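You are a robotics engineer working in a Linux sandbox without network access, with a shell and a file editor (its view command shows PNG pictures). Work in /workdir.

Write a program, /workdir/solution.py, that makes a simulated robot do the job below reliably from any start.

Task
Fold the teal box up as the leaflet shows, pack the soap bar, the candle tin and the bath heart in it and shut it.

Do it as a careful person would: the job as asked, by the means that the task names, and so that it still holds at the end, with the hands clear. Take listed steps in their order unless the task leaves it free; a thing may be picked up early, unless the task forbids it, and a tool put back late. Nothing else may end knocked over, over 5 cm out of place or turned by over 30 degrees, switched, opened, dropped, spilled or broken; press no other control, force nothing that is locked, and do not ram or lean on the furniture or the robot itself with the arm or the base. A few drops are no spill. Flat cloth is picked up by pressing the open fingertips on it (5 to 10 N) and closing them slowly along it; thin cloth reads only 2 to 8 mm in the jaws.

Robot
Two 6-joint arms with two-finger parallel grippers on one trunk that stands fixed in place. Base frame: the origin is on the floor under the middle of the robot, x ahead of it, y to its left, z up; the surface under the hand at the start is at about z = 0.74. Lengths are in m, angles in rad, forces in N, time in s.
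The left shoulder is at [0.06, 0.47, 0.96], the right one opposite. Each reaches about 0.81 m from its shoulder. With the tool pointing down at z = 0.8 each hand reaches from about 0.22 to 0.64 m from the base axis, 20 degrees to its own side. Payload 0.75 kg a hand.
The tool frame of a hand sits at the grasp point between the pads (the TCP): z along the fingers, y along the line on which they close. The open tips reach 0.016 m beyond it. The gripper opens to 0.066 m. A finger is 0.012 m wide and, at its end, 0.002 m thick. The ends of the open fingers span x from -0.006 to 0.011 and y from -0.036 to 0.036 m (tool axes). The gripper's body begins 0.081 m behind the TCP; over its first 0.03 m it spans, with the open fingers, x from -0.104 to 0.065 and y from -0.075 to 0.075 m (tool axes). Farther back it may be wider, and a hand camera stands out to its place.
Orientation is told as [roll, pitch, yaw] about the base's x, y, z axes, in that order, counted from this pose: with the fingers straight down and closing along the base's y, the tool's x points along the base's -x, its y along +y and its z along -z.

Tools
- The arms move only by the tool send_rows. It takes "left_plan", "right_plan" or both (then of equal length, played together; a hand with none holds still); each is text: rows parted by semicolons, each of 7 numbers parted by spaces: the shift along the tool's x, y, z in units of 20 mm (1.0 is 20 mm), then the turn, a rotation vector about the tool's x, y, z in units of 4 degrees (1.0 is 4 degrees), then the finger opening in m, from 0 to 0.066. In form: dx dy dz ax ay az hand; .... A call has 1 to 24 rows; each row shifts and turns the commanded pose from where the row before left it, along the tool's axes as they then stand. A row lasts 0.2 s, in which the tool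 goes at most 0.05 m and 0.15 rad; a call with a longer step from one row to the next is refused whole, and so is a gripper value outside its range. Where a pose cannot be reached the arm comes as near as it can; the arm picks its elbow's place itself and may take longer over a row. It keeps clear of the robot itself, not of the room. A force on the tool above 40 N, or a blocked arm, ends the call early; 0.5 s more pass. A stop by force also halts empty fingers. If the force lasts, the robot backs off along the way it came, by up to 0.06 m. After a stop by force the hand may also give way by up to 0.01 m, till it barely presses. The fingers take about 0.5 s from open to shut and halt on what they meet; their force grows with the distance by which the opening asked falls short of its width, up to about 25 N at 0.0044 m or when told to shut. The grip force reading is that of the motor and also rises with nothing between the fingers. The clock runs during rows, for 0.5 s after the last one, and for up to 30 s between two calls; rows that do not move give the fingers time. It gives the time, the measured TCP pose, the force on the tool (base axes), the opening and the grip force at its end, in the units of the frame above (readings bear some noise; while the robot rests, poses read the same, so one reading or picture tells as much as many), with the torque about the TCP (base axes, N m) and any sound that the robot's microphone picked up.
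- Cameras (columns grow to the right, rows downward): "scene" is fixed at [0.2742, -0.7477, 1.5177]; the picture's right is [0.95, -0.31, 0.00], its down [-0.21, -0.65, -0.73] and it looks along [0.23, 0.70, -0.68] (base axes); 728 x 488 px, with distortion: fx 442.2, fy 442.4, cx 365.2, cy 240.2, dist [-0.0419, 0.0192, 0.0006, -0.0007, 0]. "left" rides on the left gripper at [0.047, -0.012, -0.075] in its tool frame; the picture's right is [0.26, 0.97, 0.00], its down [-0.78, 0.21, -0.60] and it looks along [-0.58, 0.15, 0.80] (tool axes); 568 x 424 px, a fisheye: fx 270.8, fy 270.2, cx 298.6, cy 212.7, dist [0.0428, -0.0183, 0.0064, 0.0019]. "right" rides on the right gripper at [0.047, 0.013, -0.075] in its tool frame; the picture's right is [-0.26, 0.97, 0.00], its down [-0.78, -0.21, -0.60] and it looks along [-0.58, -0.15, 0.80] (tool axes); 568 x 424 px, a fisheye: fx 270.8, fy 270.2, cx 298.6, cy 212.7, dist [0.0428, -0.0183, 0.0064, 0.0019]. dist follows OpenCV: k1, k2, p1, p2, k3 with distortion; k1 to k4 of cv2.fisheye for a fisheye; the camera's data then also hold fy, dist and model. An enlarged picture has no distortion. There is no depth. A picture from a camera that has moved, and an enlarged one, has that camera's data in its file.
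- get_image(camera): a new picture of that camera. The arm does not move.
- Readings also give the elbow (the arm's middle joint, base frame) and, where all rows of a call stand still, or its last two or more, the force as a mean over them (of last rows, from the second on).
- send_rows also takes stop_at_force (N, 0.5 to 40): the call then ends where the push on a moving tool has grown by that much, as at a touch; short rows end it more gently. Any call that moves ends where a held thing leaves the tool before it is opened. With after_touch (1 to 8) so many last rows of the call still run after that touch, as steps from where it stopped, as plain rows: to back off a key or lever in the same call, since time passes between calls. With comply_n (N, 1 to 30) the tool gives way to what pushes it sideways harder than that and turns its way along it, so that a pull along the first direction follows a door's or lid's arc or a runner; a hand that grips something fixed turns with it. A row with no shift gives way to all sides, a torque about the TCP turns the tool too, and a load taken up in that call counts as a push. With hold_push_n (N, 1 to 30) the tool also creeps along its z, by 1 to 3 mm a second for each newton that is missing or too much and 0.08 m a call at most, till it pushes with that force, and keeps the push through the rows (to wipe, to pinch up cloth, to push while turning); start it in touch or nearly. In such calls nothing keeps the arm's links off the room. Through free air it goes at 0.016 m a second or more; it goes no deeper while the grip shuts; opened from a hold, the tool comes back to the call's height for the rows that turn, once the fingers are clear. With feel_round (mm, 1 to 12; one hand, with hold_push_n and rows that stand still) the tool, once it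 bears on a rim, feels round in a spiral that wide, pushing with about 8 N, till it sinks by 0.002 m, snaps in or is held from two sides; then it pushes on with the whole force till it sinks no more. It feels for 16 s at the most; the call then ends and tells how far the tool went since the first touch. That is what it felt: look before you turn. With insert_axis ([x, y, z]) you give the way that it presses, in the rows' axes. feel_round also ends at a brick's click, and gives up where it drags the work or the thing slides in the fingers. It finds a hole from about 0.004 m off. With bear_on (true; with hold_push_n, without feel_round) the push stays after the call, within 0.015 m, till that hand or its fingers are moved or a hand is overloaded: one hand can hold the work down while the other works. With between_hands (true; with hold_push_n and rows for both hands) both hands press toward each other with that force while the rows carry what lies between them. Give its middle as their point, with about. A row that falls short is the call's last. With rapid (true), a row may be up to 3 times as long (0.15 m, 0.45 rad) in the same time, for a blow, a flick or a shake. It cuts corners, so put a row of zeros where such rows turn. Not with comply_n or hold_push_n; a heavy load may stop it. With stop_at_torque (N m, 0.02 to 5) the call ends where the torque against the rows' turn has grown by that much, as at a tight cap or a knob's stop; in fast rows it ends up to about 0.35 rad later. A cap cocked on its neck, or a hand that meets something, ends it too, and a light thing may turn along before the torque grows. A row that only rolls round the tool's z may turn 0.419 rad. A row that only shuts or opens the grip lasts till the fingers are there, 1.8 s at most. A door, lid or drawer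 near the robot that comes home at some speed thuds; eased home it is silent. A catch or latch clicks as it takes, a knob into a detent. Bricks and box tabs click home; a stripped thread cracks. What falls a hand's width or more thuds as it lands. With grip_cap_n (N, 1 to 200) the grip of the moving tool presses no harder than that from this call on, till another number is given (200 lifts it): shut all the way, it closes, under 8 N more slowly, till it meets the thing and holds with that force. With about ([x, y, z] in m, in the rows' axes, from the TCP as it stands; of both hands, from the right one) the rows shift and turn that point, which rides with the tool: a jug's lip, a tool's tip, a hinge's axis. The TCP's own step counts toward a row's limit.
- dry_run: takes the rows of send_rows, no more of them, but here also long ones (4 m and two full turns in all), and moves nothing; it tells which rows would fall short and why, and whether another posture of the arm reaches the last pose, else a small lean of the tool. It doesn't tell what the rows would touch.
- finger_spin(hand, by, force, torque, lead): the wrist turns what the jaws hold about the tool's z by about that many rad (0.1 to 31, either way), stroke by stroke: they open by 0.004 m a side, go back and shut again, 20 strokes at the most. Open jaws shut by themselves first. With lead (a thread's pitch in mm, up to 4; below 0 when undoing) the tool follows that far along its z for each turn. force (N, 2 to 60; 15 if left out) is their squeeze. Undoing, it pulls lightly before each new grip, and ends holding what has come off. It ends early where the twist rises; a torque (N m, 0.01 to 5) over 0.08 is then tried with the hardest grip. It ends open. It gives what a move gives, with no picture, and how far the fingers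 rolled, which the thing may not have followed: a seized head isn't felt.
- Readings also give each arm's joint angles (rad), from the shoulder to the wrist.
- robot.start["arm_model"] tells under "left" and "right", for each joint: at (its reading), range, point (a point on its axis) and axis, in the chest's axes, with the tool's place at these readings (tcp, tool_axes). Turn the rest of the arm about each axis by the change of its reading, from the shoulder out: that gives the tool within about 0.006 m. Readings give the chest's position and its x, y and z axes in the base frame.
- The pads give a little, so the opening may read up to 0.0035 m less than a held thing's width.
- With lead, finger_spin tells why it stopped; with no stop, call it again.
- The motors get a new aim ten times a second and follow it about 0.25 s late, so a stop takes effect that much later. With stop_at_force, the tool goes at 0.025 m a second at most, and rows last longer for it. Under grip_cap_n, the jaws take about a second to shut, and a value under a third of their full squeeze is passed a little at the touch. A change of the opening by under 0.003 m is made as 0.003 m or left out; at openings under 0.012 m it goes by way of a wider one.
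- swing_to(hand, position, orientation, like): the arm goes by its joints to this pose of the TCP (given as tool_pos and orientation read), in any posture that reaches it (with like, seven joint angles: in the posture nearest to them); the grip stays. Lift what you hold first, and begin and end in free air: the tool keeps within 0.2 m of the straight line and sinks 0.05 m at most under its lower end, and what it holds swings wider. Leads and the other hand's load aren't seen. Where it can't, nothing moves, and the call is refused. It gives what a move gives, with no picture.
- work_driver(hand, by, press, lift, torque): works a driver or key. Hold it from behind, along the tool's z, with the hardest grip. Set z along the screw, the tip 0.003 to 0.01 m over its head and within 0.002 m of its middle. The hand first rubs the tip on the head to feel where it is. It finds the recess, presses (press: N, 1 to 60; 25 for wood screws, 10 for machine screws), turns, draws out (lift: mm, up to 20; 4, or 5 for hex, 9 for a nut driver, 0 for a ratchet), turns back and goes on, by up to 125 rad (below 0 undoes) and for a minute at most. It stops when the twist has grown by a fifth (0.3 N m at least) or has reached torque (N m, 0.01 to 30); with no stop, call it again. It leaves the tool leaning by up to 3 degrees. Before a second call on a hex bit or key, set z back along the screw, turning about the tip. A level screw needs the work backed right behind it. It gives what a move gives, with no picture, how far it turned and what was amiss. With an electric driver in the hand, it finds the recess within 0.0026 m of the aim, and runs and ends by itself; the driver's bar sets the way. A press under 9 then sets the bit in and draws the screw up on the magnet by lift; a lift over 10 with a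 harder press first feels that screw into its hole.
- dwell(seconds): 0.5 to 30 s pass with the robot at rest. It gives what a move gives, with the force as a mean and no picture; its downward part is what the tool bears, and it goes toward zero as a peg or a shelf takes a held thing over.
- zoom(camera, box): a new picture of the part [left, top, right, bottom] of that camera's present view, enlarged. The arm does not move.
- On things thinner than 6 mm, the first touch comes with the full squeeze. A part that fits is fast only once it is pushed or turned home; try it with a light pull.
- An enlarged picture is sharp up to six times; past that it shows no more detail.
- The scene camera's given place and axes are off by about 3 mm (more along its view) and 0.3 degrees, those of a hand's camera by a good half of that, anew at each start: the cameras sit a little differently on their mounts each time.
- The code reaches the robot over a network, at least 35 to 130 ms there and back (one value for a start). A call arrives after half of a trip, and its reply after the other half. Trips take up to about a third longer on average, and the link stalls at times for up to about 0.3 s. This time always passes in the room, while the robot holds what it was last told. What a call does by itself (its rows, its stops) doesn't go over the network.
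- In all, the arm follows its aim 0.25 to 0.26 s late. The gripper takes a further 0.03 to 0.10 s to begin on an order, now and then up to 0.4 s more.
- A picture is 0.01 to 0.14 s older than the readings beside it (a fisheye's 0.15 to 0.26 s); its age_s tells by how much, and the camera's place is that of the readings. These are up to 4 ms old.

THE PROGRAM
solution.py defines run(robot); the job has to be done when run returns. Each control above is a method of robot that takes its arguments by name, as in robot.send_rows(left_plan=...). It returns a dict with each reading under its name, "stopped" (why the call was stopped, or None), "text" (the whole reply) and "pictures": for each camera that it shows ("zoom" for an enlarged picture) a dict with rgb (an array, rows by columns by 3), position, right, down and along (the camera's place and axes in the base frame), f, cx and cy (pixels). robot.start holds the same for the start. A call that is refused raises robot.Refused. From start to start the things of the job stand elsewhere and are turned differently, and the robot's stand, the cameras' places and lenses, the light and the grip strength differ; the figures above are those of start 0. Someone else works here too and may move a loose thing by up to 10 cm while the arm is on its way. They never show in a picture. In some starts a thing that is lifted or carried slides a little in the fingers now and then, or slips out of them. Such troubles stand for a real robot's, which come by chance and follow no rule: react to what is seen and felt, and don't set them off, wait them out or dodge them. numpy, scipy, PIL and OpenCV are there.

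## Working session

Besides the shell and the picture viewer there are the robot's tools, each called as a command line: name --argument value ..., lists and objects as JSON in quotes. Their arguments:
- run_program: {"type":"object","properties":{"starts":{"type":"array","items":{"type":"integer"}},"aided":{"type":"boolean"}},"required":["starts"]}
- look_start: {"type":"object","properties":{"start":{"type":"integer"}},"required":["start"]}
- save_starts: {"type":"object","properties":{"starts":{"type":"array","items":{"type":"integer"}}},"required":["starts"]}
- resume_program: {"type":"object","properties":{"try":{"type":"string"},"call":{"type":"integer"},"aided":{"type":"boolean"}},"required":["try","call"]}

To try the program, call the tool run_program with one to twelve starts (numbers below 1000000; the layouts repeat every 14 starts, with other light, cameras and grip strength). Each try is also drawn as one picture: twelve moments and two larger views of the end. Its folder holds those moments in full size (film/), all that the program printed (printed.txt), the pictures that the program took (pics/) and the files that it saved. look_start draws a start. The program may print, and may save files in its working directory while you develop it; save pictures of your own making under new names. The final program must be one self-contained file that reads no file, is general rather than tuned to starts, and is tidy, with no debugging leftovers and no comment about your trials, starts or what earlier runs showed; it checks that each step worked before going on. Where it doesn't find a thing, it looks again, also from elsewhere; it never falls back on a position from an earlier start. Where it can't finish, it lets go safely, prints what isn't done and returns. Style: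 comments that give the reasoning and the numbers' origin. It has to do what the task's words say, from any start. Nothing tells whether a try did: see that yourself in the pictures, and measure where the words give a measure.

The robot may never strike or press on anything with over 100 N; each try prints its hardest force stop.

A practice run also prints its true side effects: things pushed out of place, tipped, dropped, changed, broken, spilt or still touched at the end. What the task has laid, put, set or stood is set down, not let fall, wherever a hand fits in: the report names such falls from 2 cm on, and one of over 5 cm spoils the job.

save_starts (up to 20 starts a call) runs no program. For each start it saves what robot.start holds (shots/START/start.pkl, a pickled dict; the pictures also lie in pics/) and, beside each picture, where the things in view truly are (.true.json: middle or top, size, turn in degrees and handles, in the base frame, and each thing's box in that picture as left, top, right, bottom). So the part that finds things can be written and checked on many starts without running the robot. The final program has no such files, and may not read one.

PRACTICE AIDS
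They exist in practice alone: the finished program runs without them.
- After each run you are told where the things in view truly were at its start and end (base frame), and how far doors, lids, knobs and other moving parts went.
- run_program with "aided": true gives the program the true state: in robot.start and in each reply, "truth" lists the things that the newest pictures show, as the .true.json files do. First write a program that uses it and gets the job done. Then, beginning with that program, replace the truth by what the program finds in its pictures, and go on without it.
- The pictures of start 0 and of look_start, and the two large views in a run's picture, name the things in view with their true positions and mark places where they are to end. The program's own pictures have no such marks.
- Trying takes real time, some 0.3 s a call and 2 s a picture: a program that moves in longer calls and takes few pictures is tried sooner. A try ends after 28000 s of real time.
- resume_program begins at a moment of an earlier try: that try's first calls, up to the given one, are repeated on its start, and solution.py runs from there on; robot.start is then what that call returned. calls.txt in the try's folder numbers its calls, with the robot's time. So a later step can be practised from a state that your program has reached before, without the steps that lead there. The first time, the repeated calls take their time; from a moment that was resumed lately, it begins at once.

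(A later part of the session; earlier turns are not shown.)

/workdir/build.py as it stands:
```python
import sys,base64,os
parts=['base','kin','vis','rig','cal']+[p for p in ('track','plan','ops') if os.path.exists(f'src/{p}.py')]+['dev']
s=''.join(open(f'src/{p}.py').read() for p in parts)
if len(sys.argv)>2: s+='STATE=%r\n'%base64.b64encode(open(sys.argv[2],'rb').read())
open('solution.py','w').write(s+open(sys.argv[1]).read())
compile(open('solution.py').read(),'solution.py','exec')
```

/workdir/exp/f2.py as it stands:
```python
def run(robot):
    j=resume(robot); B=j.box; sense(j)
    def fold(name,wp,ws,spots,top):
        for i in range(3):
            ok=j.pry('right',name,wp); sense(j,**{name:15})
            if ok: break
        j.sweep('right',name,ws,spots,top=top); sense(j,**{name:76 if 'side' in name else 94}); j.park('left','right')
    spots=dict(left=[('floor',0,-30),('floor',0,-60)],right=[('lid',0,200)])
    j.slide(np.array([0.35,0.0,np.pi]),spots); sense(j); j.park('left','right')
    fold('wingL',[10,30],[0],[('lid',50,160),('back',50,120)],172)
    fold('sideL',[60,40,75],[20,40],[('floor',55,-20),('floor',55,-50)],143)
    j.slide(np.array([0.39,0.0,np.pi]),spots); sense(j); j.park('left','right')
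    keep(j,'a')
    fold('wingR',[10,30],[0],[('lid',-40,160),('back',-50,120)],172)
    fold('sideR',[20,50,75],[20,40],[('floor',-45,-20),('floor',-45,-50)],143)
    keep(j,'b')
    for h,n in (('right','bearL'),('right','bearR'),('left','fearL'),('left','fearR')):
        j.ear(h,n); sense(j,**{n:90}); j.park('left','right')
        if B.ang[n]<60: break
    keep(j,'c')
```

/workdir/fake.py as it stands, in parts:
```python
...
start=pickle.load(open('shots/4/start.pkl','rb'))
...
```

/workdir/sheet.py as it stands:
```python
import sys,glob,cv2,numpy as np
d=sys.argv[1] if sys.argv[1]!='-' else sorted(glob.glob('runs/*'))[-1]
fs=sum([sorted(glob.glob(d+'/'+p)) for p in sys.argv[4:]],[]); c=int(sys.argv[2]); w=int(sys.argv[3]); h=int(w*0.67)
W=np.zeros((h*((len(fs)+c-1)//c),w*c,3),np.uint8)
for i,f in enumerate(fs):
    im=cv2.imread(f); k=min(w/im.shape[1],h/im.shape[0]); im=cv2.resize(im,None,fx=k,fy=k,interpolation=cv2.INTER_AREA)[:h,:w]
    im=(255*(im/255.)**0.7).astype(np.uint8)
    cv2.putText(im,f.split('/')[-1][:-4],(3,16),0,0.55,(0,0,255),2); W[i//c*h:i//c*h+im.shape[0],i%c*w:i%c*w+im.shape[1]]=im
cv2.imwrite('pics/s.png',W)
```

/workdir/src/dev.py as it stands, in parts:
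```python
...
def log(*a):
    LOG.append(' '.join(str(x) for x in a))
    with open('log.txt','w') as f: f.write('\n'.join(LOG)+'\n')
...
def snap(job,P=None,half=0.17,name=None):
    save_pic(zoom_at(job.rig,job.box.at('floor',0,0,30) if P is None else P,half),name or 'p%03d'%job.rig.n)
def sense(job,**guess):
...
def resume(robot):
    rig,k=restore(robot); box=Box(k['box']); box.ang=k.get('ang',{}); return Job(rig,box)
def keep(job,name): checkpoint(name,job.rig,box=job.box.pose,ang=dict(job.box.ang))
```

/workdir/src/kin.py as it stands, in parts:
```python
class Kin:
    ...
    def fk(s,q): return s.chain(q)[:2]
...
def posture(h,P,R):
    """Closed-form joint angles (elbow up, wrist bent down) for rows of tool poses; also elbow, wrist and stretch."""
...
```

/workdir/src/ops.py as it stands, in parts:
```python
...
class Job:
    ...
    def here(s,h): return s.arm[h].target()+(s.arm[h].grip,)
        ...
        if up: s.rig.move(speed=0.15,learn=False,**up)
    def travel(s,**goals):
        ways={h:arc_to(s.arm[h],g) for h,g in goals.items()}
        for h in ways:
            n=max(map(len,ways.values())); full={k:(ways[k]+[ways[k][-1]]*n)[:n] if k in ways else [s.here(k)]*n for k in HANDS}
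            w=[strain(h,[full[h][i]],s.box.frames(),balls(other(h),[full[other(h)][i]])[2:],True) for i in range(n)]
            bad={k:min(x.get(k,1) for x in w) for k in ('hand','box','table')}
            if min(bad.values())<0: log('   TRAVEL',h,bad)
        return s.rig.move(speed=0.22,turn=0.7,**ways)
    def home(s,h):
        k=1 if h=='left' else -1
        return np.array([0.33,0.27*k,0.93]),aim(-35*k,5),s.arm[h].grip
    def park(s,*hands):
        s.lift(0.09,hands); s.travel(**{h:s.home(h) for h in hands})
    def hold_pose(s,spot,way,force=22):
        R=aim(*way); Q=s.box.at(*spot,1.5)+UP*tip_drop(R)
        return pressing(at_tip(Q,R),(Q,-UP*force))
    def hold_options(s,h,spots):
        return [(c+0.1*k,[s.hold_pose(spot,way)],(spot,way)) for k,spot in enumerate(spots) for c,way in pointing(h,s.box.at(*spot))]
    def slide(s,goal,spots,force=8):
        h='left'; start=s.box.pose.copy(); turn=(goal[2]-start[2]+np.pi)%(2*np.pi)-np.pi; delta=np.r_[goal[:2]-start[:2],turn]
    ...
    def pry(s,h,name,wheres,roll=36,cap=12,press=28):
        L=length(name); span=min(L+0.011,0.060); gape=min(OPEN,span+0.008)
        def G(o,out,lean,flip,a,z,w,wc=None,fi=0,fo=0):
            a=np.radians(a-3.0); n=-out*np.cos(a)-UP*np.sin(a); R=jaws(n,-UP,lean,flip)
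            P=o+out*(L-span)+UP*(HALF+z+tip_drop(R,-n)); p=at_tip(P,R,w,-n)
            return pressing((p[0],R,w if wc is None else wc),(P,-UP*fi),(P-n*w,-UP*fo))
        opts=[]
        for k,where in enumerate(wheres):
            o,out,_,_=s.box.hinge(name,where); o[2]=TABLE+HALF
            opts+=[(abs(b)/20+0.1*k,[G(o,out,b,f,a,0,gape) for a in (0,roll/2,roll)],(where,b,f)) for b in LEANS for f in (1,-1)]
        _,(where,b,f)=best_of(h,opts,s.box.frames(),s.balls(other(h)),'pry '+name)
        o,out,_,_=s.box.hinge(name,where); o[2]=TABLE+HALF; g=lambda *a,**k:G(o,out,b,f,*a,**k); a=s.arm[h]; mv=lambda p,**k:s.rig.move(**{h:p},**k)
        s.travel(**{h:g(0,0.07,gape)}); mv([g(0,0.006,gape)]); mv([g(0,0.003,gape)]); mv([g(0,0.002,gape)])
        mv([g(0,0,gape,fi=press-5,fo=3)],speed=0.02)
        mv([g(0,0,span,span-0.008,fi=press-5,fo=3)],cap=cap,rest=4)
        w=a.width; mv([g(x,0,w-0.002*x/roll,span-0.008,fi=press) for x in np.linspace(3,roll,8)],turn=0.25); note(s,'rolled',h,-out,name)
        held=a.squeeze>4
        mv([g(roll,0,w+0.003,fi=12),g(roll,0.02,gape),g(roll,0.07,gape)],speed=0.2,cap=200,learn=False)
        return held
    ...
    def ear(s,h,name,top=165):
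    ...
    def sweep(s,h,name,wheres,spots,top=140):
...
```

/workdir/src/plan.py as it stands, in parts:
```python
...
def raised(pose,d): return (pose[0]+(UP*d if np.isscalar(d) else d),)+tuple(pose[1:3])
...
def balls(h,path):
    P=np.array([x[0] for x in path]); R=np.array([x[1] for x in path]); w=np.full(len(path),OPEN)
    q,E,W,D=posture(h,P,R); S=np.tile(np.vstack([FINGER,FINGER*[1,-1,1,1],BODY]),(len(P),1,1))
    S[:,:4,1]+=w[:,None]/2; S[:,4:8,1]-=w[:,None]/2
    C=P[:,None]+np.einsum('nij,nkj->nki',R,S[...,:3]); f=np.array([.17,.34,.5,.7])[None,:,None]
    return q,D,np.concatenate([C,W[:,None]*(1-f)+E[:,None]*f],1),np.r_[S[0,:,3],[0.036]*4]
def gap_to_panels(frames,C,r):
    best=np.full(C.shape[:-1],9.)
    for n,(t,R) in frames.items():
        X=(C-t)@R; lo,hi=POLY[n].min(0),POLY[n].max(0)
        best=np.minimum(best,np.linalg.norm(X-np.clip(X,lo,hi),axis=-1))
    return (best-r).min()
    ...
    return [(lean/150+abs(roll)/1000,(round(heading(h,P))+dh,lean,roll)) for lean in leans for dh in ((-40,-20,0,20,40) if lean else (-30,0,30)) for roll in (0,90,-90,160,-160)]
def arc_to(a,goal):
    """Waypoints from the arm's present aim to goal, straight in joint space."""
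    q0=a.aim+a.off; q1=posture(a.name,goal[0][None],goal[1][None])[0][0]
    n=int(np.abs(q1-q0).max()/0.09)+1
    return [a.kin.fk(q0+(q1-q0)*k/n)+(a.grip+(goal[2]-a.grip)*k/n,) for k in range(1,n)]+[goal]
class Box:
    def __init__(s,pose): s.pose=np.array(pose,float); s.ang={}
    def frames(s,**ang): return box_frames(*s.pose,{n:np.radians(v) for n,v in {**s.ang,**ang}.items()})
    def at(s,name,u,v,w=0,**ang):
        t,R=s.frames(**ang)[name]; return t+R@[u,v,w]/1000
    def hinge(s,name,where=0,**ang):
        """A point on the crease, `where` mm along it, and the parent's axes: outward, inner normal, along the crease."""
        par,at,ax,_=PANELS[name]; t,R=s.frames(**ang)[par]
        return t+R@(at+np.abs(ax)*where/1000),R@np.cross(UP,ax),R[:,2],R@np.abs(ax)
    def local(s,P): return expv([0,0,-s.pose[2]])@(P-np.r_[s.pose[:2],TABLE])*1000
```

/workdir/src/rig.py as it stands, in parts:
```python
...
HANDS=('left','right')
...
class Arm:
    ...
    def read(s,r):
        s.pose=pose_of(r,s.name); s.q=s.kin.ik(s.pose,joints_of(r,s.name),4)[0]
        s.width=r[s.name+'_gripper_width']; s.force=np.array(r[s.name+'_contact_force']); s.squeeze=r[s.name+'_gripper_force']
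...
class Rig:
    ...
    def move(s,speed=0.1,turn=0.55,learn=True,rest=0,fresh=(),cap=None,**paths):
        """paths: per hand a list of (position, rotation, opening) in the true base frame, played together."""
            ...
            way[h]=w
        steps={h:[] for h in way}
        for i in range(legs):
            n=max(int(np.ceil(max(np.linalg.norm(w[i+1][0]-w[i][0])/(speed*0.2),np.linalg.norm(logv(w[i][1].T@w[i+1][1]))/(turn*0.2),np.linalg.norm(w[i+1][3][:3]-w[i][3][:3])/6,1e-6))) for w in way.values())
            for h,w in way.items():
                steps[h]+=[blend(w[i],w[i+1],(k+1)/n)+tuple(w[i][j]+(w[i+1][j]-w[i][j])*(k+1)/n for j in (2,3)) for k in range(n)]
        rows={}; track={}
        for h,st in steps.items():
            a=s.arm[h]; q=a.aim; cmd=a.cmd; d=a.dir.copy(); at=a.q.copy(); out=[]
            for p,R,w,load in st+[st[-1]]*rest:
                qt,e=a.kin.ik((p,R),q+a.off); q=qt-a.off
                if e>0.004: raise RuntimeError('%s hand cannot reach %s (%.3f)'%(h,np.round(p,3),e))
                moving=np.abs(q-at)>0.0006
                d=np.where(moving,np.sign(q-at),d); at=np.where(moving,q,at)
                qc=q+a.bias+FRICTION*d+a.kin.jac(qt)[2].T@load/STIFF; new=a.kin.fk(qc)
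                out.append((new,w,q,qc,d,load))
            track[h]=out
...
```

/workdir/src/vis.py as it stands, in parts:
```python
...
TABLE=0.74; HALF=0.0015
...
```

View /workdir/start0/pics/000_scene.png

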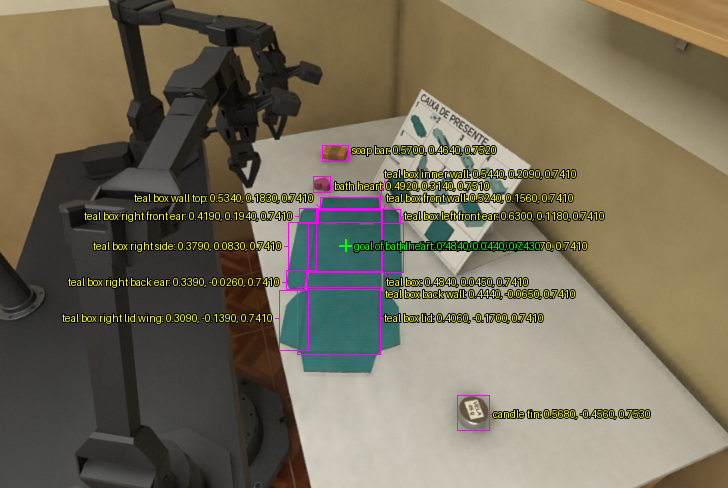

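```bash
cd /workdir && python3 - <<'E'
import re
s=open('src/ops.py').read()
a=s.index("    def travel(s,**goals):"); b=s.index("    def home(s,h):")
s=s[:a]+'''    def travel(s,**goals):
        now={h:s.here(h) for h in HANDS}; end={**now,**goals}; home={h:s.home(h) for h in HANDS}
        high=lambda p:raised(p,max(0,TABLE+0.13-p[0][2]))
        routes=[[end]]+[[{**now,h:end[h]},end] for h in goals if len(goals)>1]
        routes+=[[{**now,**{h:high(now[h]) for h in goals}},{**now,**{h:high(end[h]) for h in goals}},end]]
        routes+=[[{**now,h:home[h]},{**end,h:home[h]},end] for h in HANDS]+[[home,end]]
        frames=s.box.frames(); best=None
        for route in routes:
            legs=[]; at=now
            for stop in route:
                legs.append(joint_line(s.arm,at,stop)); at=stop
            room=min(clearance(leg,frames) for leg in legs)
            if best is None or room>best[0]+0.002: best=(room,legs)
            if room>=min(0.004,clearance({h:[end[h]] for h in HANDS},frames)-0.001,clearance({h:[now[h]] for h in HANDS},frames)-0.001): break
        if best[0]<0 or len(best[1])>1: log('   travel',len(best[1]),'legs room %.0f'%(best[0]*1000))
        for leg in best[1]:
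            moving={h:p for h,p in leg.items() if np.linalg.norm(p[-1][0]-s.here(h)[0])+np.linalg.norm(p[-1][1]-s.here(h)[1])+abs(p[-1][2]-s.here(h)[2])>0.001}
            if moving: s.rig.move(speed=0.22,turn=0.7,**moving)
'''+s[b:]
open('src/ops.py','w').write(s)
s=open('src/plan.py').read()
a=s.index("def arc_to(a,goal):"); b=s.index("class Box:")
s=s[:a]+'''def joint_line(arms,start,goal):
    """Waypoints for both hands from one pair of poses to another, straight in joint space."""
    q={h:posture(h,np.array([start[h][0],goal[h][0]]),np.array([start[h][1],goal[h][1]]))[0] for h in HANDS}
    n=int(max(np.abs(v[1]-v[0]).max() for v in q.values())/0.09)+1; way={}
    for h,(a,b) in q.items():
        still=np.abs(b-a).max()<1e-4
        way[h]=[(goal[h][:2] if still else arms[h].kin.fk(a+(b-a)*k/n))+(start[h][2]+(goal[h][2]-start[h][2])*k/n,) for k in range(1,n)]+[goal[h][:3]]
    return way
def clearance(way,frames):
    """Least room (m) between the hands, and from each hand to the box, the table and the robot's stand."""
    B={h:balls(h,way[h])[2:] for h in HANDS}; (A,ra),(C,rc)=B.values()
    room=[(np.linalg.norm(A[:,:,None]-C[:,None],axis=-1)-ra[:,None]-rc).min()]
    for C,r in B.values():
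        room+=[gap_to_panels(frames,C,r),(C[...,2]-r).min()-TABLE,(np.hypot(np.maximum(C[...,0]-0.175,0),np.maximum(C[...,2]-0.833,0))-r).min()-0.008]
    return min(room)
'''+s[b:]
open('src/plan.py','w').write(s)
E
python3 build.py exp/f2.py runs/019_start4/cp_a.pkl && time python3 fake.py v | cut -c1-200
```

```text
fake ok: 280 s, least wrist bend {'left': 23, 'right': 20}
   plan slide left (('floor', 0, -30), (-85, 0, 0)) {} | (('lid', 0, 200), (13, 0, 0)) {} room 1.0 cost 0.00
slid    #80 l [ 19 -26  -1] F [0 0 0] w 0.0 sq 5
slid    #81 r [  6 210   3] F [0 0 0] w 0.0 sq 5
   plan pry wingL right (10, 0, 1) cost 0.09 {'bend': 0.71}
rolled  #92 r [-91 250   6] F [0 0 0] w 45.3 sq 5 wingL None
   plan sweep wingL right (0, 0, 1) {} | (('lid', 50, 160), (-89, 40, 0)) {'shoulder': 1.0} room 1.0 cost 0.27
swept   #99 r [-39 232   0] F [0 0 0] w 66.0 sq 5 wingL None
   plan pry sideL right (75, 0, 1) cost 0.22 {'shoulder': 0.85}
rolled  #111 r [-100   92   -6] F [0 0 0] w 52.0 sq 5 sideL None
   plan sweep sideL right (40, 5, 1) {} | (('floor', 55, -20), (-102, 40, 0)) {} room 1.1 cost 0.45
swept   #118 r [-39  36  26] F [0 0 0] w 66.0 sq 5 sideL None
   plan slide left (('floor', 0, -30), (-87, 0, 0)) {} | (('lid', 0, 200), (13, 0, 0)) {} room 1.2 cost 0.00
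slid    #128 l [-39 -34  -7] F [0 0 0] w 0.0 sq 5
slid    #129 r [-39 202  -3] F [0 0 0] w 0.0 sq 5
checkpoint a call 132
   plan pry wingR right (10, 0, 1) cost 0.00 {}
rolled  #141 r [109 245  11] F [0 0 0] w 45.3 sq 5 wingR None
   plan sweep wingR right (0, 0, -1) {} | (('back', -50, 120), (-57, 40, 0)) {'bend': 0.9, 'shoulder': 0.48} room 1.3 cost 0.64
swept   #147 r [ 48 233   1] F [0 0 0] w 66.0 sq 5 wingR None
   plan pry sideR right (20, 0, -1) cost 0.07 {'shoulder': 0.8, 'stand': 0.82}
rolled  #160 r [121  37  -7] F [0 0 0] w 52.0 sq 5 sideR None
   plan sweep sideR right (40, -10, -1) {} | (('floor', -45, -50), (-68, 20, 0)) {} room 0.9 cost 0.52
swept   #167 r [44 49 19] F [0 0 0] w 66.0 sq 5 sideR None
checkpoint b call 172
   plan ear bearL right (83, 30, 0) {} | (-10, -20, -1) {'shoulder': 0.95, 'box': 0.79} room 0.9 cost 0.51
braced  #178 l [-75 -32 -43] F [0 0 0] w 0.0 sq 5 sideL None
round   #180 r [-77  43  41] F [0 0 0] w 0.0 sq 5 bearL None sideL None
   plan ear bearR right (97, 30, 0) {'bend': 0.99} | (-10, 20, 1) {'box': 0.79} room 0.9 cost 0.50
braced  #192 l [106 -34 -30] F [0 0 0] w 0.0 sq 5 sideR None
round   #194 r [86 32 41] F [0 0 0] w 0.0 sq 5 bearR None sideR None
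   plan ear fearL left (-83, 30, 0) {} | (10, 20, 1) {'shoulder': 0.95} room 0.9 cost 0.46
braced  #206 r [-75  32 -43] F [0 0 0] w 0.0 sq 5 sideL None
round   #208 l [-75 -40  42] F [0 0 0] w 0.0 sq 5 fearL None sideL None
   plan ear fearR left (-97, 30, 0) {'bend': 0.99} | (10, -20, -1) {} room 0.9 cost 0.46
braced  #220 r [106  34 -30] F [0 0 0] w 0.0 sq 5 sideR None
round   #222 l [ 86 -31  41] F [0 0 0] w 0.0 sq 5 fearR None sideR None
checkpoint c call 228

real	0m6.276s
user	0m6.120s
sys	0m0.245s
```

resume_program --try "019_start4" --call 75 --aided true

```text
start 4: the program crashed; ended at 240 s after 74 calls; force stops 1, the hardest at 54 N; side effects: none; picture: runs/022_start4/film.png
truly, at the start (base frame, m): teal box middle [0.368, -0.004, 0.741], turned 178.0 degrees; soap bar middle [0.3, 0.245, 0.752], turned 112.0 degrees; teal box inside top [0.368, -0.006, 0.743], turned 178.0 degrees; candle tin middle [0.528, -0.404, 0.753], turned 135.0 degrees; bath heart middle [0.546, 0.358, 0.751], turned 119.0 degrees; teal box back wall middle [0.364, -0.121, 0.741], turned to -0.0 degrees (shut 90.0, open 0.0); teal box right back ear middle [0.252, -0.117, 0.741], turned to 0.0 degrees (shut 90.0, open 0.0); teal box right side middle [0.256, 0.0, 0.741], turned to 0.0 degrees (shut 90.0, open 0.0); teal box left back ear middle [0.476, -0.124, 0.741], turned to 0.0 degrees (shut 90.0, open 0.0); teal box lid middle [0.361, -0.233, 0.741], turned to 0.0 degrees (shut 90.0, open 0.0); teal box left side middle [0.48, -0.008, 0.741], turned to 0.0 degrees (shut 90.0, open 0.0); teal box right lid wing middle [0.259, -0.233, 0.741], turned to 0.0 degrees (shut 90.0, open 0.0); teal box inner wall middle [0.374, 0.171, 0.741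], turned to 0.0 degrees (shut 90.0, open 0.0); teal box wall top middle [0.373, 0.142, 0.741], turned to -0.0 degrees (shut 90.0, open 0.0); teal box right front ear middle [0.26, 0.117, 0.741], turned to -0.0 degrees (shut 90.0, open 0.0); teal box front wall middle [0.372, 0.113, 0.741], turned to -0.0 degrees (shut 90.0, open 0.0)
truly, at the end (base frame, m): teal box middle [0.386, 0.004, 0.742], turned 177.0 degrees; soap bar middle [0.298, 0.26, 0.752], turned 105.0 degrees; teal box inside top [0.386, 0.003, 0.743], turned 177.0 degrees; candle tin middle [0.528, -0.404, 0.753], turned 135.0 degrees; bath heart middle [0.546, 0.358, 0.751], turned 119.0 degrees; teal box right lid wing middle [0.274, -0.223, 0.748], turned to 19.0 degrees (shut 90.0, open 0.0); teal box lid middle [0.375, -0.225, 0.741], turned to 0.1 degrees (shut 90.0, open 0.0); teal box lid flap middle [0.371, -0.31, 0.763], turned to 93.8 degrees (shut 90.0, open 0.0); teal box right back ear middle [0.269, -0.107, 0.742], turned to 0.1 degrees (shut 90.0, open 0.0); teal box back wall middle [0.38, -0.113, 0.742], turned to -0.1 degrees (shut 90.0, open 0.0); teal box left lid wing middle [0.456, -0.232, 0.761], turned to 94.2 degrees (shut 90.0, open 0.0); teal box left back ear middle [0.474, -0.117, 0.766], turned to -0.4 degrees (shut 90.0, open 0.0); teal box inner wall middle [0.394, 0.179, 0.742], turned to -0.0 degrees (shut 90.0, open 0.0); teal box wall top middle [0.393, 0.15, 0.742], turned to 0.0 degrees (shut 90.0, open 0.0); teal box right side middle [0.274, 0.009, 0.742], turned to 0.0 degrees (shut 90.0, open 0.0); teal box right front ear middle [0.279, 0.127, 0.742], turned to 0.1 degrees (shut 90.0, open 0.0)
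truly, parts that move: teal box back wall turns from 90 (shut) to 0 (open) degrees: -0 at the start, -0.1 to 0.1 on the way, -0.1 at the end; teal box right back ear turns from 90 (shut) to 0 (open) degrees: 0 at the start, 0 to 0.1 on the way, 0.1 at the end; teal box right side turns from 90 (shut) to 0 (open) degrees: 0 at the start, 0 to 0 on the way, 0 at the end; teal box left back ear turns from 90 (shut) to 0 (open) degrees: 0 at the start, -9.7 to 0 on the way, -0.4 at the end; teal box lid turns from 90 (shut) to 0 (open) degrees: 0 at the start, -0.1 to 0.1 on the way, 0.1 at the end; teal box left side turns from 90 (shut) to 0 (open) degrees: 0 at the start, 0 to 139.3 on the way, 74.6 at the end; teal box right lid wing turns from 90 (shut) to 0 (open) degrees: 0 at the start, 0 to 43.6 on the way, 19 at the end; teal box inner wall turns from 90 (shut) to 0 (open) degrees: 0 at the start, 0 to 0 on the way, -0 at the end
stopped at call 149: stopped in row 1 (right hand): the force on the tool passed its limit at 54 N (the readings are from after the stop); the commanded pose is now the measured one
```

```bash
cd /workdir && ./L 200
```

```text
sense [359.8  12.2] 176.8
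   plan slide left (('floor', 0, -30), (-55, 0, 0)) {} | (('lid', 0, 200), (14, 0, 0)) {} room 1.8 cost 0.00
slid    #81 l [  0 -27   4] F [-1  7 12] w 0.0 sq 25
slid    #82 r [  1 206   3] F [0 5 5] w 0.0 sq 23
sense [359.3   6.8] 177.1
   plan pry wingL right (10, 0, 1) cost 0.02 {'bend': 0.87}
rolled  #94 r [-113  240   29] F [ 8  3 14] w 47.3 sq 6 wingL 44.9
sense [358.5   6.7] 176.5 wingL 20
   plan sweep wingL right (0, 0, 1) {} | (('lid', 50, 160), (-89, 40, 0)) {'bend': 0.99} room 1.0 cost 0.27
swept   #102 r [-49 229   7] F [ 1 -4 10] w 64.3 sq 0 wingL 172.0
sense [358.9  12.2] 174.2 wingL 94
   plan pry sideL right (75, 0, 1) cost 0.24 {'shoulder': 0.81}
rolled  #116 r [-127   78   33] F [ 7  6 19] w 54.3 sq 8 sideL 39.7
sense [359.2  11.1] 173.4 sideL 17
   plan sweep sideL right (40, 10, 1) {} | (('floor', 55, -20), (-20, 30, 0)) {} room 0.8 cost 0.52
swept   #124 r [-56  39  30] F [6 2 7] w 65.1 sq 1 sideL 139.3
sense [356.5  14.9] 173.2 sideL 75
   plan slide left (('floor', 0, -30), (-85, 0, 0)) {} | (('lid', 0, 200), (16, 0, 0)) {} room 1.2 cost 0.00
slid    #135 l [-28 -19   3] F [-6  8 14] w 0.0 sq 26
slid    #136 r [-49 205   3] F [-8 -2 13] w 0.0 sq 24
sense [384.    3.3] 177.5
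checkpoint a call 140
   plan pry wingR right (10, 0, -1) cost 0.29 {'stand': 0.46}
rolled  #148 r [114 240  30] F [-7 -4 36] w 48.6 sq 10 wingR 43.6
  [149] stopped in row 1 (right hand): the force on the tool passed its limit at 54 N (the readings are from after the stop); the commanded pose is now the measured one
```

View /workdir/runs/022_start4/film.png

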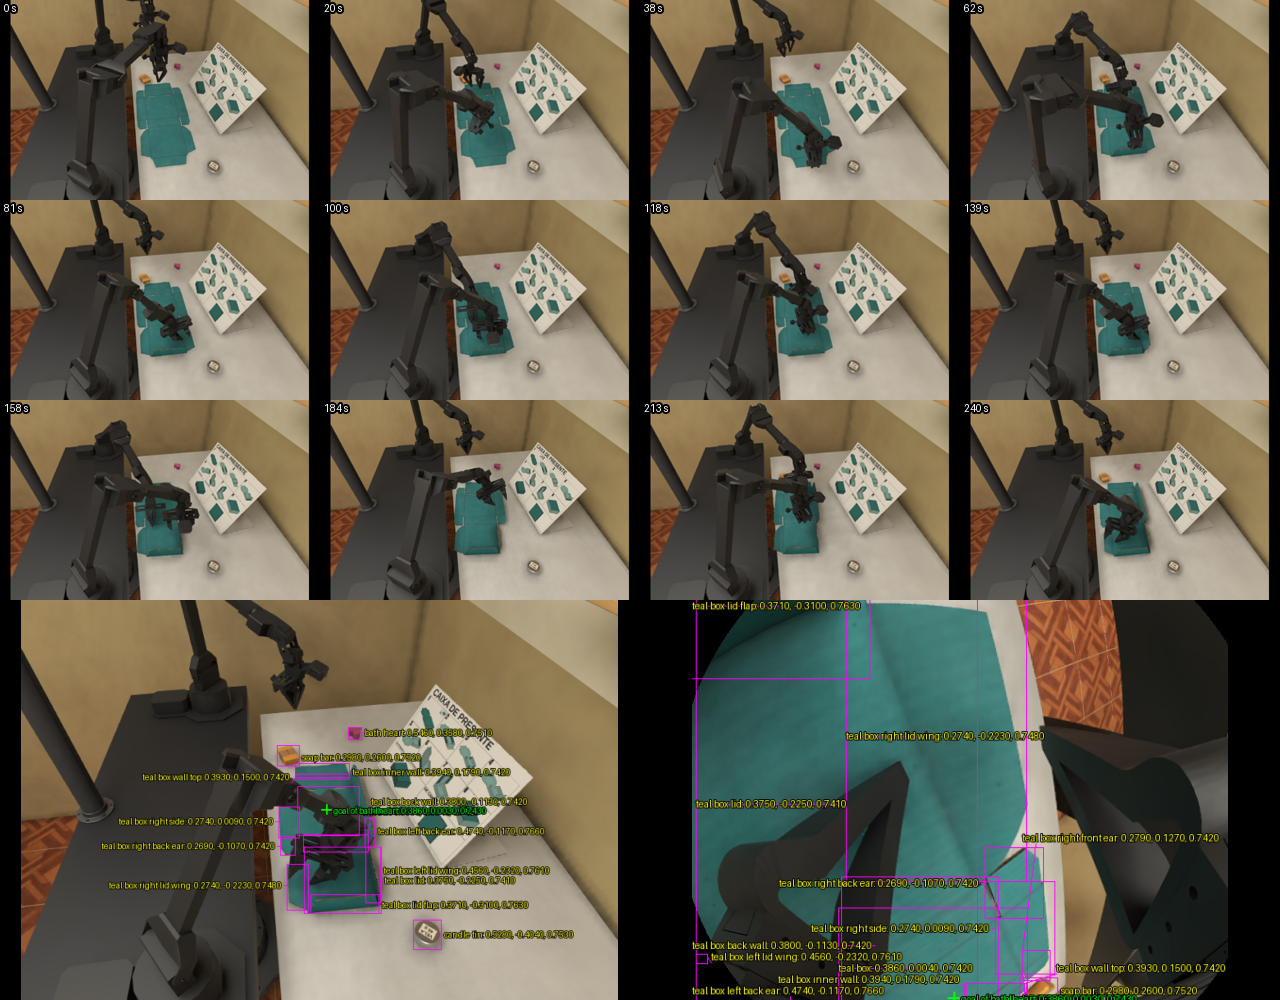

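```bash
cd /workdir && python3 - <<'E'
s=open('src/rig.py').read()
s=s.replace("d=a.dir.copy(); at=a.q.copy(); out=[]","d=a.dir.copy(); at=(a.aim if a.load.any() else a.q).copy(); out=[]")
open('src/rig.py','w').write(s)
E
cat > exp/f4.py <<'E'
def run(robot):
    j=resume(robot); B=j.box; sense(j)
    def fold(name,wp,ws,spots,top):
        for i in range(3):
            ok=j.pry('right',name,wp); sense(j,**{name:15})
            if ok: break
        j.sweep('right',name,ws,spots,top=top); sense(j,**{name:76 if 'side' in name else 94}); j.park('left','right')
    fold('sideR',[20,50,75],[20,40],[('floor',-45,-20),('floor',-45,-50)],143)
    keep(j,'b')
    for h,n in (('right','bearL'),('right','bearR'),('left','fearL'),('left','fearR')):
        j.ear(h,n); sense(j,**{n:90}); j.park('left','right'); snap(j)
        if B.ang[n]<60: break
    keep(j,'c')
E
python3 build.py exp/f4.py runs/022_start4/cp_a.pkl && python3 fake.py
```

```text
fake ok: 140 s, least wrist bend {'left': 25, 'right': 25}
```

resume_program --try "022_start4" --call 140 --aided true

```text
start 4: the program crashed; ended at 240 s after 10 calls; force stops 1, the hardest at 47 N; side effects: none; picture: runs/023_start4/film.png
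truly, at the start (base frame, m): teal box middle [0.368, -0.004, 0.741], turned 178.0 degrees; soap bar middle [0.3, 0.245, 0.752], turned 112.0 degrees; teal box inside top [0.368, -0.006, 0.743], turned 178.0 degrees; candle tin middle [0.528, -0.404, 0.753], turned 135.0 degrees; bath heart middle [0.546, 0.358, 0.751], turned 119.0 degrees; teal box back wall middle [0.364, -0.121, 0.741], turned to -0.0 degrees (shut 90.0, open 0.0); teal box right back ear middle [0.252, -0.117, 0.741], turned to 0.0 degrees (shut 90.0, open 0.0); teal box right side middle [0.256, 0.0, 0.741], turned to 0.0 degrees (shut 90.0, open 0.0); teal box left back ear middle [0.476, -0.124, 0.741], turned to 0.0 degrees (shut 90.0, open 0.0); teal box lid middle [0.361, -0.233, 0.741], turned to 0.0 degrees (shut 90.0, open 0.0); teal box left side middle [0.48, -0.008, 0.741], turned to 0.0 degrees (shut 90.0, open 0.0); teal box right lid wing middle [0.259, -0.233, 0.741], turned to 0.0 degrees (shut 90.0, open 0.0); teal box inner wall middle [0.374, 0.171, 0.741], turned to 0.0 degrees (shut 90.0, open 0.0); teal box wall top middle [0.373, 0.142, 0.741], turned to -0.0 degrees (shut 90.0, open 0.0); teal box right front ear middle [0.26, 0.117, 0.741], turned to -0.0 degrees (shut 90.0, open 0.0); teal box front wall middle [0.372, 0.113, 0.741], turned to -0.0 degrees (shut 90.0, open 0.0)
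truly, at the end (base frame, m): teal box middle [0.386, 0.005, 0.741], turned 178.0 degrees; soap bar middle [0.298, 0.26, 0.752], turned 105.0 degrees; teal box inside top [0.386, 0.003, 0.743], turned 178.0 degrees; candle tin middle [0.528, -0.404, 0.753], turned 135.0 degrees; bath heart middle [0.546, 0.358, 0.751], turned 119.0 degrees; teal box right side middle [0.275, 0.009, 0.748], turned to 15.8 degrees (shut 90.0, open 0.0); teal box right back ear middle [0.271, -0.107, 0.748], turned to 0.0 degrees (shut 90.0, open 0.0); teal box right front ear middle [0.28, 0.127, 0.748], turned to 0.0 degrees (shut 90.0, open 0.0); teal box back wall middle [0.381, -0.112, 0.742], turned to 0.0 degrees (shut 90.0, open 0.0); teal box front wall middle [0.391, 0.122, 0.742], turned to 0.0 degrees (shut 90.0, open 0.0); teal box left side middle [0.48, 0.001, 0.766], turned to 74.6 degrees (shut 90.0, open 0.0); teal box wall top middle [0.393, 0.151, 0.742], turned to -0.0 degrees (shut 90.0, open 0.0); teal box left back ear middle [0.475, -0.116, 0.766], turned to -0.4 degrees (shut 90.0, open 0.0); teal box right lid wing middle [0.275, -0.223, 0.742], turned to 0.2 degrees (shut 90.0, open 0.0); teal box inner wall middle [0.394, 0.179, 0.742], turned to 0.0 degrees (shut 90.0, open 0.0); teal box lid middle [0.377, -0.224, 0.742], turned to -0.0 degrees (shut 90.0, open 0.0)
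truly, parts that move: teal box back wall turns from 90 (shut) to 0 (open) degrees: -0 at the start, -0 to 0.1 on the way, 0 at the end; teal box right back ear turns from 90 (shut) to 0 (open) degrees: 0 at the start, 0 to 0 on the way, 0 at the end; teal box right side turns from 90 (shut) to 0 (open) degrees: 0 at the start, 0 to 40 on the way, 15.8 at the end; teal box left back ear turns from 90 (shut) to 0 (open) degrees: 0 at the start, -9.7 to 0 on the way, -0.4 at the end; teal box lid turns from 90 (shut) to 0 (open) degrees: 0 at the start, -0.1 to 0.1 on the way, -0 at the end; teal box left side turns from 90 (shut) to 0 (open) degrees: 0 at the start, 0 to 139.3 on the way, 74.6 at the end; teal box right lid wing turns from 90 (shut) to 0 (open) degrees: 0 at the start, 0 to 0.2 on the way, 0.2 at the end; teal box inner wall turns from 90 (shut) to 0 (open) degrees: 0 at the start, 0 to 0 on the way, 0 at the end
stopped at call 150: stopped in row 2 (right hand): the force on the tool passed its limit at 47 N (the readings are from after the stop); the commanded pose is now the measured one
```

```bash
cd /workdir && ./L 200
```

```text
sense [384.1   3.4] 177.4
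   plan pry sideR right (20, 0, -1) cost 0.25 {'shoulder': 0.86, 'stand': 0.52}
rolled  #149 r [126  21  33] F [-7 -7 29] w 55.1 sq 9 sideR 40.0
  [150] stopped in row 2 (right hand): the force on the tool passed its limit at 47 N (the readings are from after the stop); the commanded pose is now the measured one
```

```bash
cd /workdir && python3 - <<'E'
s=open('src/ops.py').read()
s=s.replace("mv([g(roll,0,w+0.003,fi=12),g(roll,0.02,gape),g(roll,0.07,gape)],speed=0.2,cap=200,learn=False)",
 "w=a.width; mv([g(roll,0,w,span-0.008,fi=8),g(roll,0.002,w+0.003,fi=3),g(roll,0.02,gape),g(roll,0.07,gape)],speed=0.2,learn=False)")
open('src/ops.py','w').write(s)
E
python3 build.py exp/f4.py runs/022_start4/cp_a.pkl && python3 fake.py
```

```text
fake ok: 140 s, least wrist bend {'left': 25, 'right': 25}
```

resume_program --try "022_start4" --call 140 --aided true

```text
start 4: the program ran to its end; ended at 386 s after 85 calls; force stops 0; side effects: none; picture: runs/024_start4/film.png
truly, at the start (base frame, m): teal box middle [0.368, -0.004, 0.741], turned 178.0 degrees; soap bar middle [0.3, 0.245, 0.752], turned 112.0 degrees; teal box inside top [0.368, -0.006, 0.743], turned 178.0 degrees; candle tin middle [0.528, -0.404, 0.753], turned 135.0 degrees; bath heart middle [0.546, 0.358, 0.751], turned 119.0 degrees; teal box back wall middle [0.364, -0.121, 0.741], turned to -0.0 degrees (shut 90.0, open 0.0); teal box right back ear middle [0.252, -0.117, 0.741], turned to 0.0 degrees (shut 90.0, open 0.0); teal box right side middle [0.256, 0.0, 0.741], turned to 0.0 degrees (shut 90.0, open 0.0); teal box left back ear middle [0.476, -0.124, 0.741], turned to 0.0 degrees (shut 90.0, open 0.0); teal box lid middle [0.361, -0.233, 0.741], turned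 to 0.0 degrees (shut 90.0, open 0.0); teal box left side middle [0.48, -0.008, 0.741], turned to 0.0 degrees (shut 90.0, open 0.0); teal box right lid wing middle [0.259, -0.233, 0.741], turned to 0.0 degrees (shut 90.0, open 0.0); teal box inner wall middle [0.374, 0.171, 0.741], turned to 0.0 degrees (shut 90.0, open 0.0); teal box wall top middle [0.373, 0.142, 0.741], turned to -0.0 degrees (shut 90.0, open 0.0); teal box right front ear middle [0.26, 0.117, 0.741], turned to -0.0 degrees (shut 90.0, open 0.0); teal box front wall middle [0.372, 0.113, 0.741], turned to -0.0 degrees (shut 90.0, open 0.0)
truly, at the end (base frame, m): teal box middle [0.382, 0.009, 0.742], turned 179.0 degrees; soap bar middle [0.298, 0.26, 0.752], turned 105.0 degrees; teal box inside top [0.382, 0.008, 0.743], turned 179.0 degrees; candle tin middle [0.528, -0.404, 0.753], turned 135.0 degrees; bath heart middle [0.546, 0.358, 0.751], turned 119.0 degrees; teal box lid flap middle [0.377, -0.305, 0.763], turned to 93.7 degrees (shut 90.0, open 0.0); teal box lid middle [0.379, -0.22, 0.741], turned to 0.0 degrees (shut 90.0, open 0.0); teal box right lid wing middle [0.277, -0.222, 0.742], turned to 0.2 degrees (shut 90.0, open 0.0); teal box inner wall middle [0.384, 0.184, 0.742], turned to -0.1 degrees (shut 90.0, open 0.0); teal box left lid wing middle [0.459, -0.224, 0.761], turned to 94.0 degrees (shut 90.0, open 0.0); teal box wall top middle [0.384, 0.155, 0.742], turned to -0.0 degrees (shut 90.0, open 0.0); teal box right front ear middle [0.319, 0.096, 0.773], turned to 95.2 degrees (shut 90.0, open 0.0); teal box front wall middle [0.384, 0.127, 0.742], turned to 0.2 degrees (shut 90.0, open 0.0); teal box right back ear middle [0.315, -0.085, 0.773], turned to 75.0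 degrees (shut 90.0, open 0.0); teal box back wall middle [0.38, -0.108, 0.741], turned to -0.0 degrees (shut 90.0, open 0.0); teal box left front ear middle [0.448, 0.096, 0.774], turned to 90.4 degrees (shut 90.0, open 0.0)
truly, parts that move: teal box back wall turns from 90 (shut) to 0 (open) degrees: -0 at the start, -0.3 to 1.6 on the way, -0 at the end; teal box right back ear turns from 90 (shut) to 0 (open) degrees: 0 at the start, -13.8 to 172 on the way, 75 at the end; teal box right side turns from 90 (shut) to 0 (open) degrees: 0 at the start, 0 to 141.3 on the way, 75.9 at the end; teal box left back ear turns from 90 (shut) to 0 (open) degrees: 0 at the start, -0.4 to 172 on the way, 93.5 at the end; teal box lid turns from 90 (shut) to 0 (open) degrees: 0 at the start, 0 to 0.1 on the way, 0 at the end; teal box left side turns from 90 (shut) to 0 (open) degrees: 0 at the start, 0 to 89.9 on the way, 74.9 at the end; teal box right lid wing turns from 90 (shut) to 0 (open) degrees: 0 at the start, 0 to 0.2 on the way, 0.2 at the end; teal box inner wall turns from 90 (shut) to 0 (open) degrees: 0 at the start, -0.1 to 0 on the way, -0.1 at the end
```

```bash
cd /workdir && ./L 200
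```

```text
sense [384.1   3.4] 177.4
   plan pry sideR right (20, 0, -1) cost 0.25 {'shoulder': 0.86, 'stand': 0.52}
rolled  #149 r [125  21  34] F [-4 -5 34] w 56.4 sq 10 sideR 41.3
sense [387.2   4.3] 177.4 sideR 18
   plan sweep sideR right (40, -10, -1) {} | (('floor', -45, -50), (-68, 20, 0)) {} room 0.9 cost 0.51
swept   #157 r [54 38 29] F [-6 -5  9] w 65.9 sq 0 sideR 141.3
sense [382.8   9.1] 178.2 sideR 76
checkpoint b call 163
   plan ear bearL right (84, 30, 0) {} | (-10, -20, -1) {'box': 0.85} room 0.9 cost 0.48
braced  #168 l [-84 -10   5] F [-1  0 24] w 2.2 sq 18 sideL 89.3
round   #170 r [-72  41  38] F [-5 -3  1] w 0.0 sq 20 bearL 172.0 sideL 89.2
sense [370.9  11.7] 179.8 bearL 94
   plan ear bearR right (100, 30, 160) {'bend': 0.98, 'stand': 0.73} | (-30, 5, 1) {} room 0.8 cost 0.70
braced  #183 l [ 84 -30   4] F [ 0 -1 28] w 2.2 sq 17 sideR 89.2
round   #185 r [68 43 31] F [ 2 -7  4] w 0.0 sq 19 bearR 172.0 sideR 87.5
sense [380.4  13.6] -180.0 bearR 95
   plan ear fearL left (-82, 30, 0) {} | (10, 20, 1) {'shoulder': 0.86} room 0.9 cost 0.48
braced  #199 r [-85  10   5] F [-2 -1 23] w 2.2 sq 17 sideL 89.8
round   #201 l [-69 -41  39] F [-4  3  0] w 0.0 sq 23 fearL 167.0 sideL 89.9
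sense [369.6  11. ] -179.8 fearL 90
   plan ear fearR left (-59, 0, -90) {} | (50, -20, -1) {} room 0.8 cost 0.68
braced  #215 r [84 50  6] F [ 0  0 26] w 2.2 sq 17 sideR 88.3
round   #217 l [ 68 -50  29] F [3 7 2] w 0.0 sq 23 fearR 172.0 sideR 83.5
sense [379.3   8.6] 179.1 fearR 95 bearR 75
checkpoint c call 225
```

```bash
cd /workdir && python3 sheet.py - 2 620 'p*.jpg'
```

```text
(no output)
```

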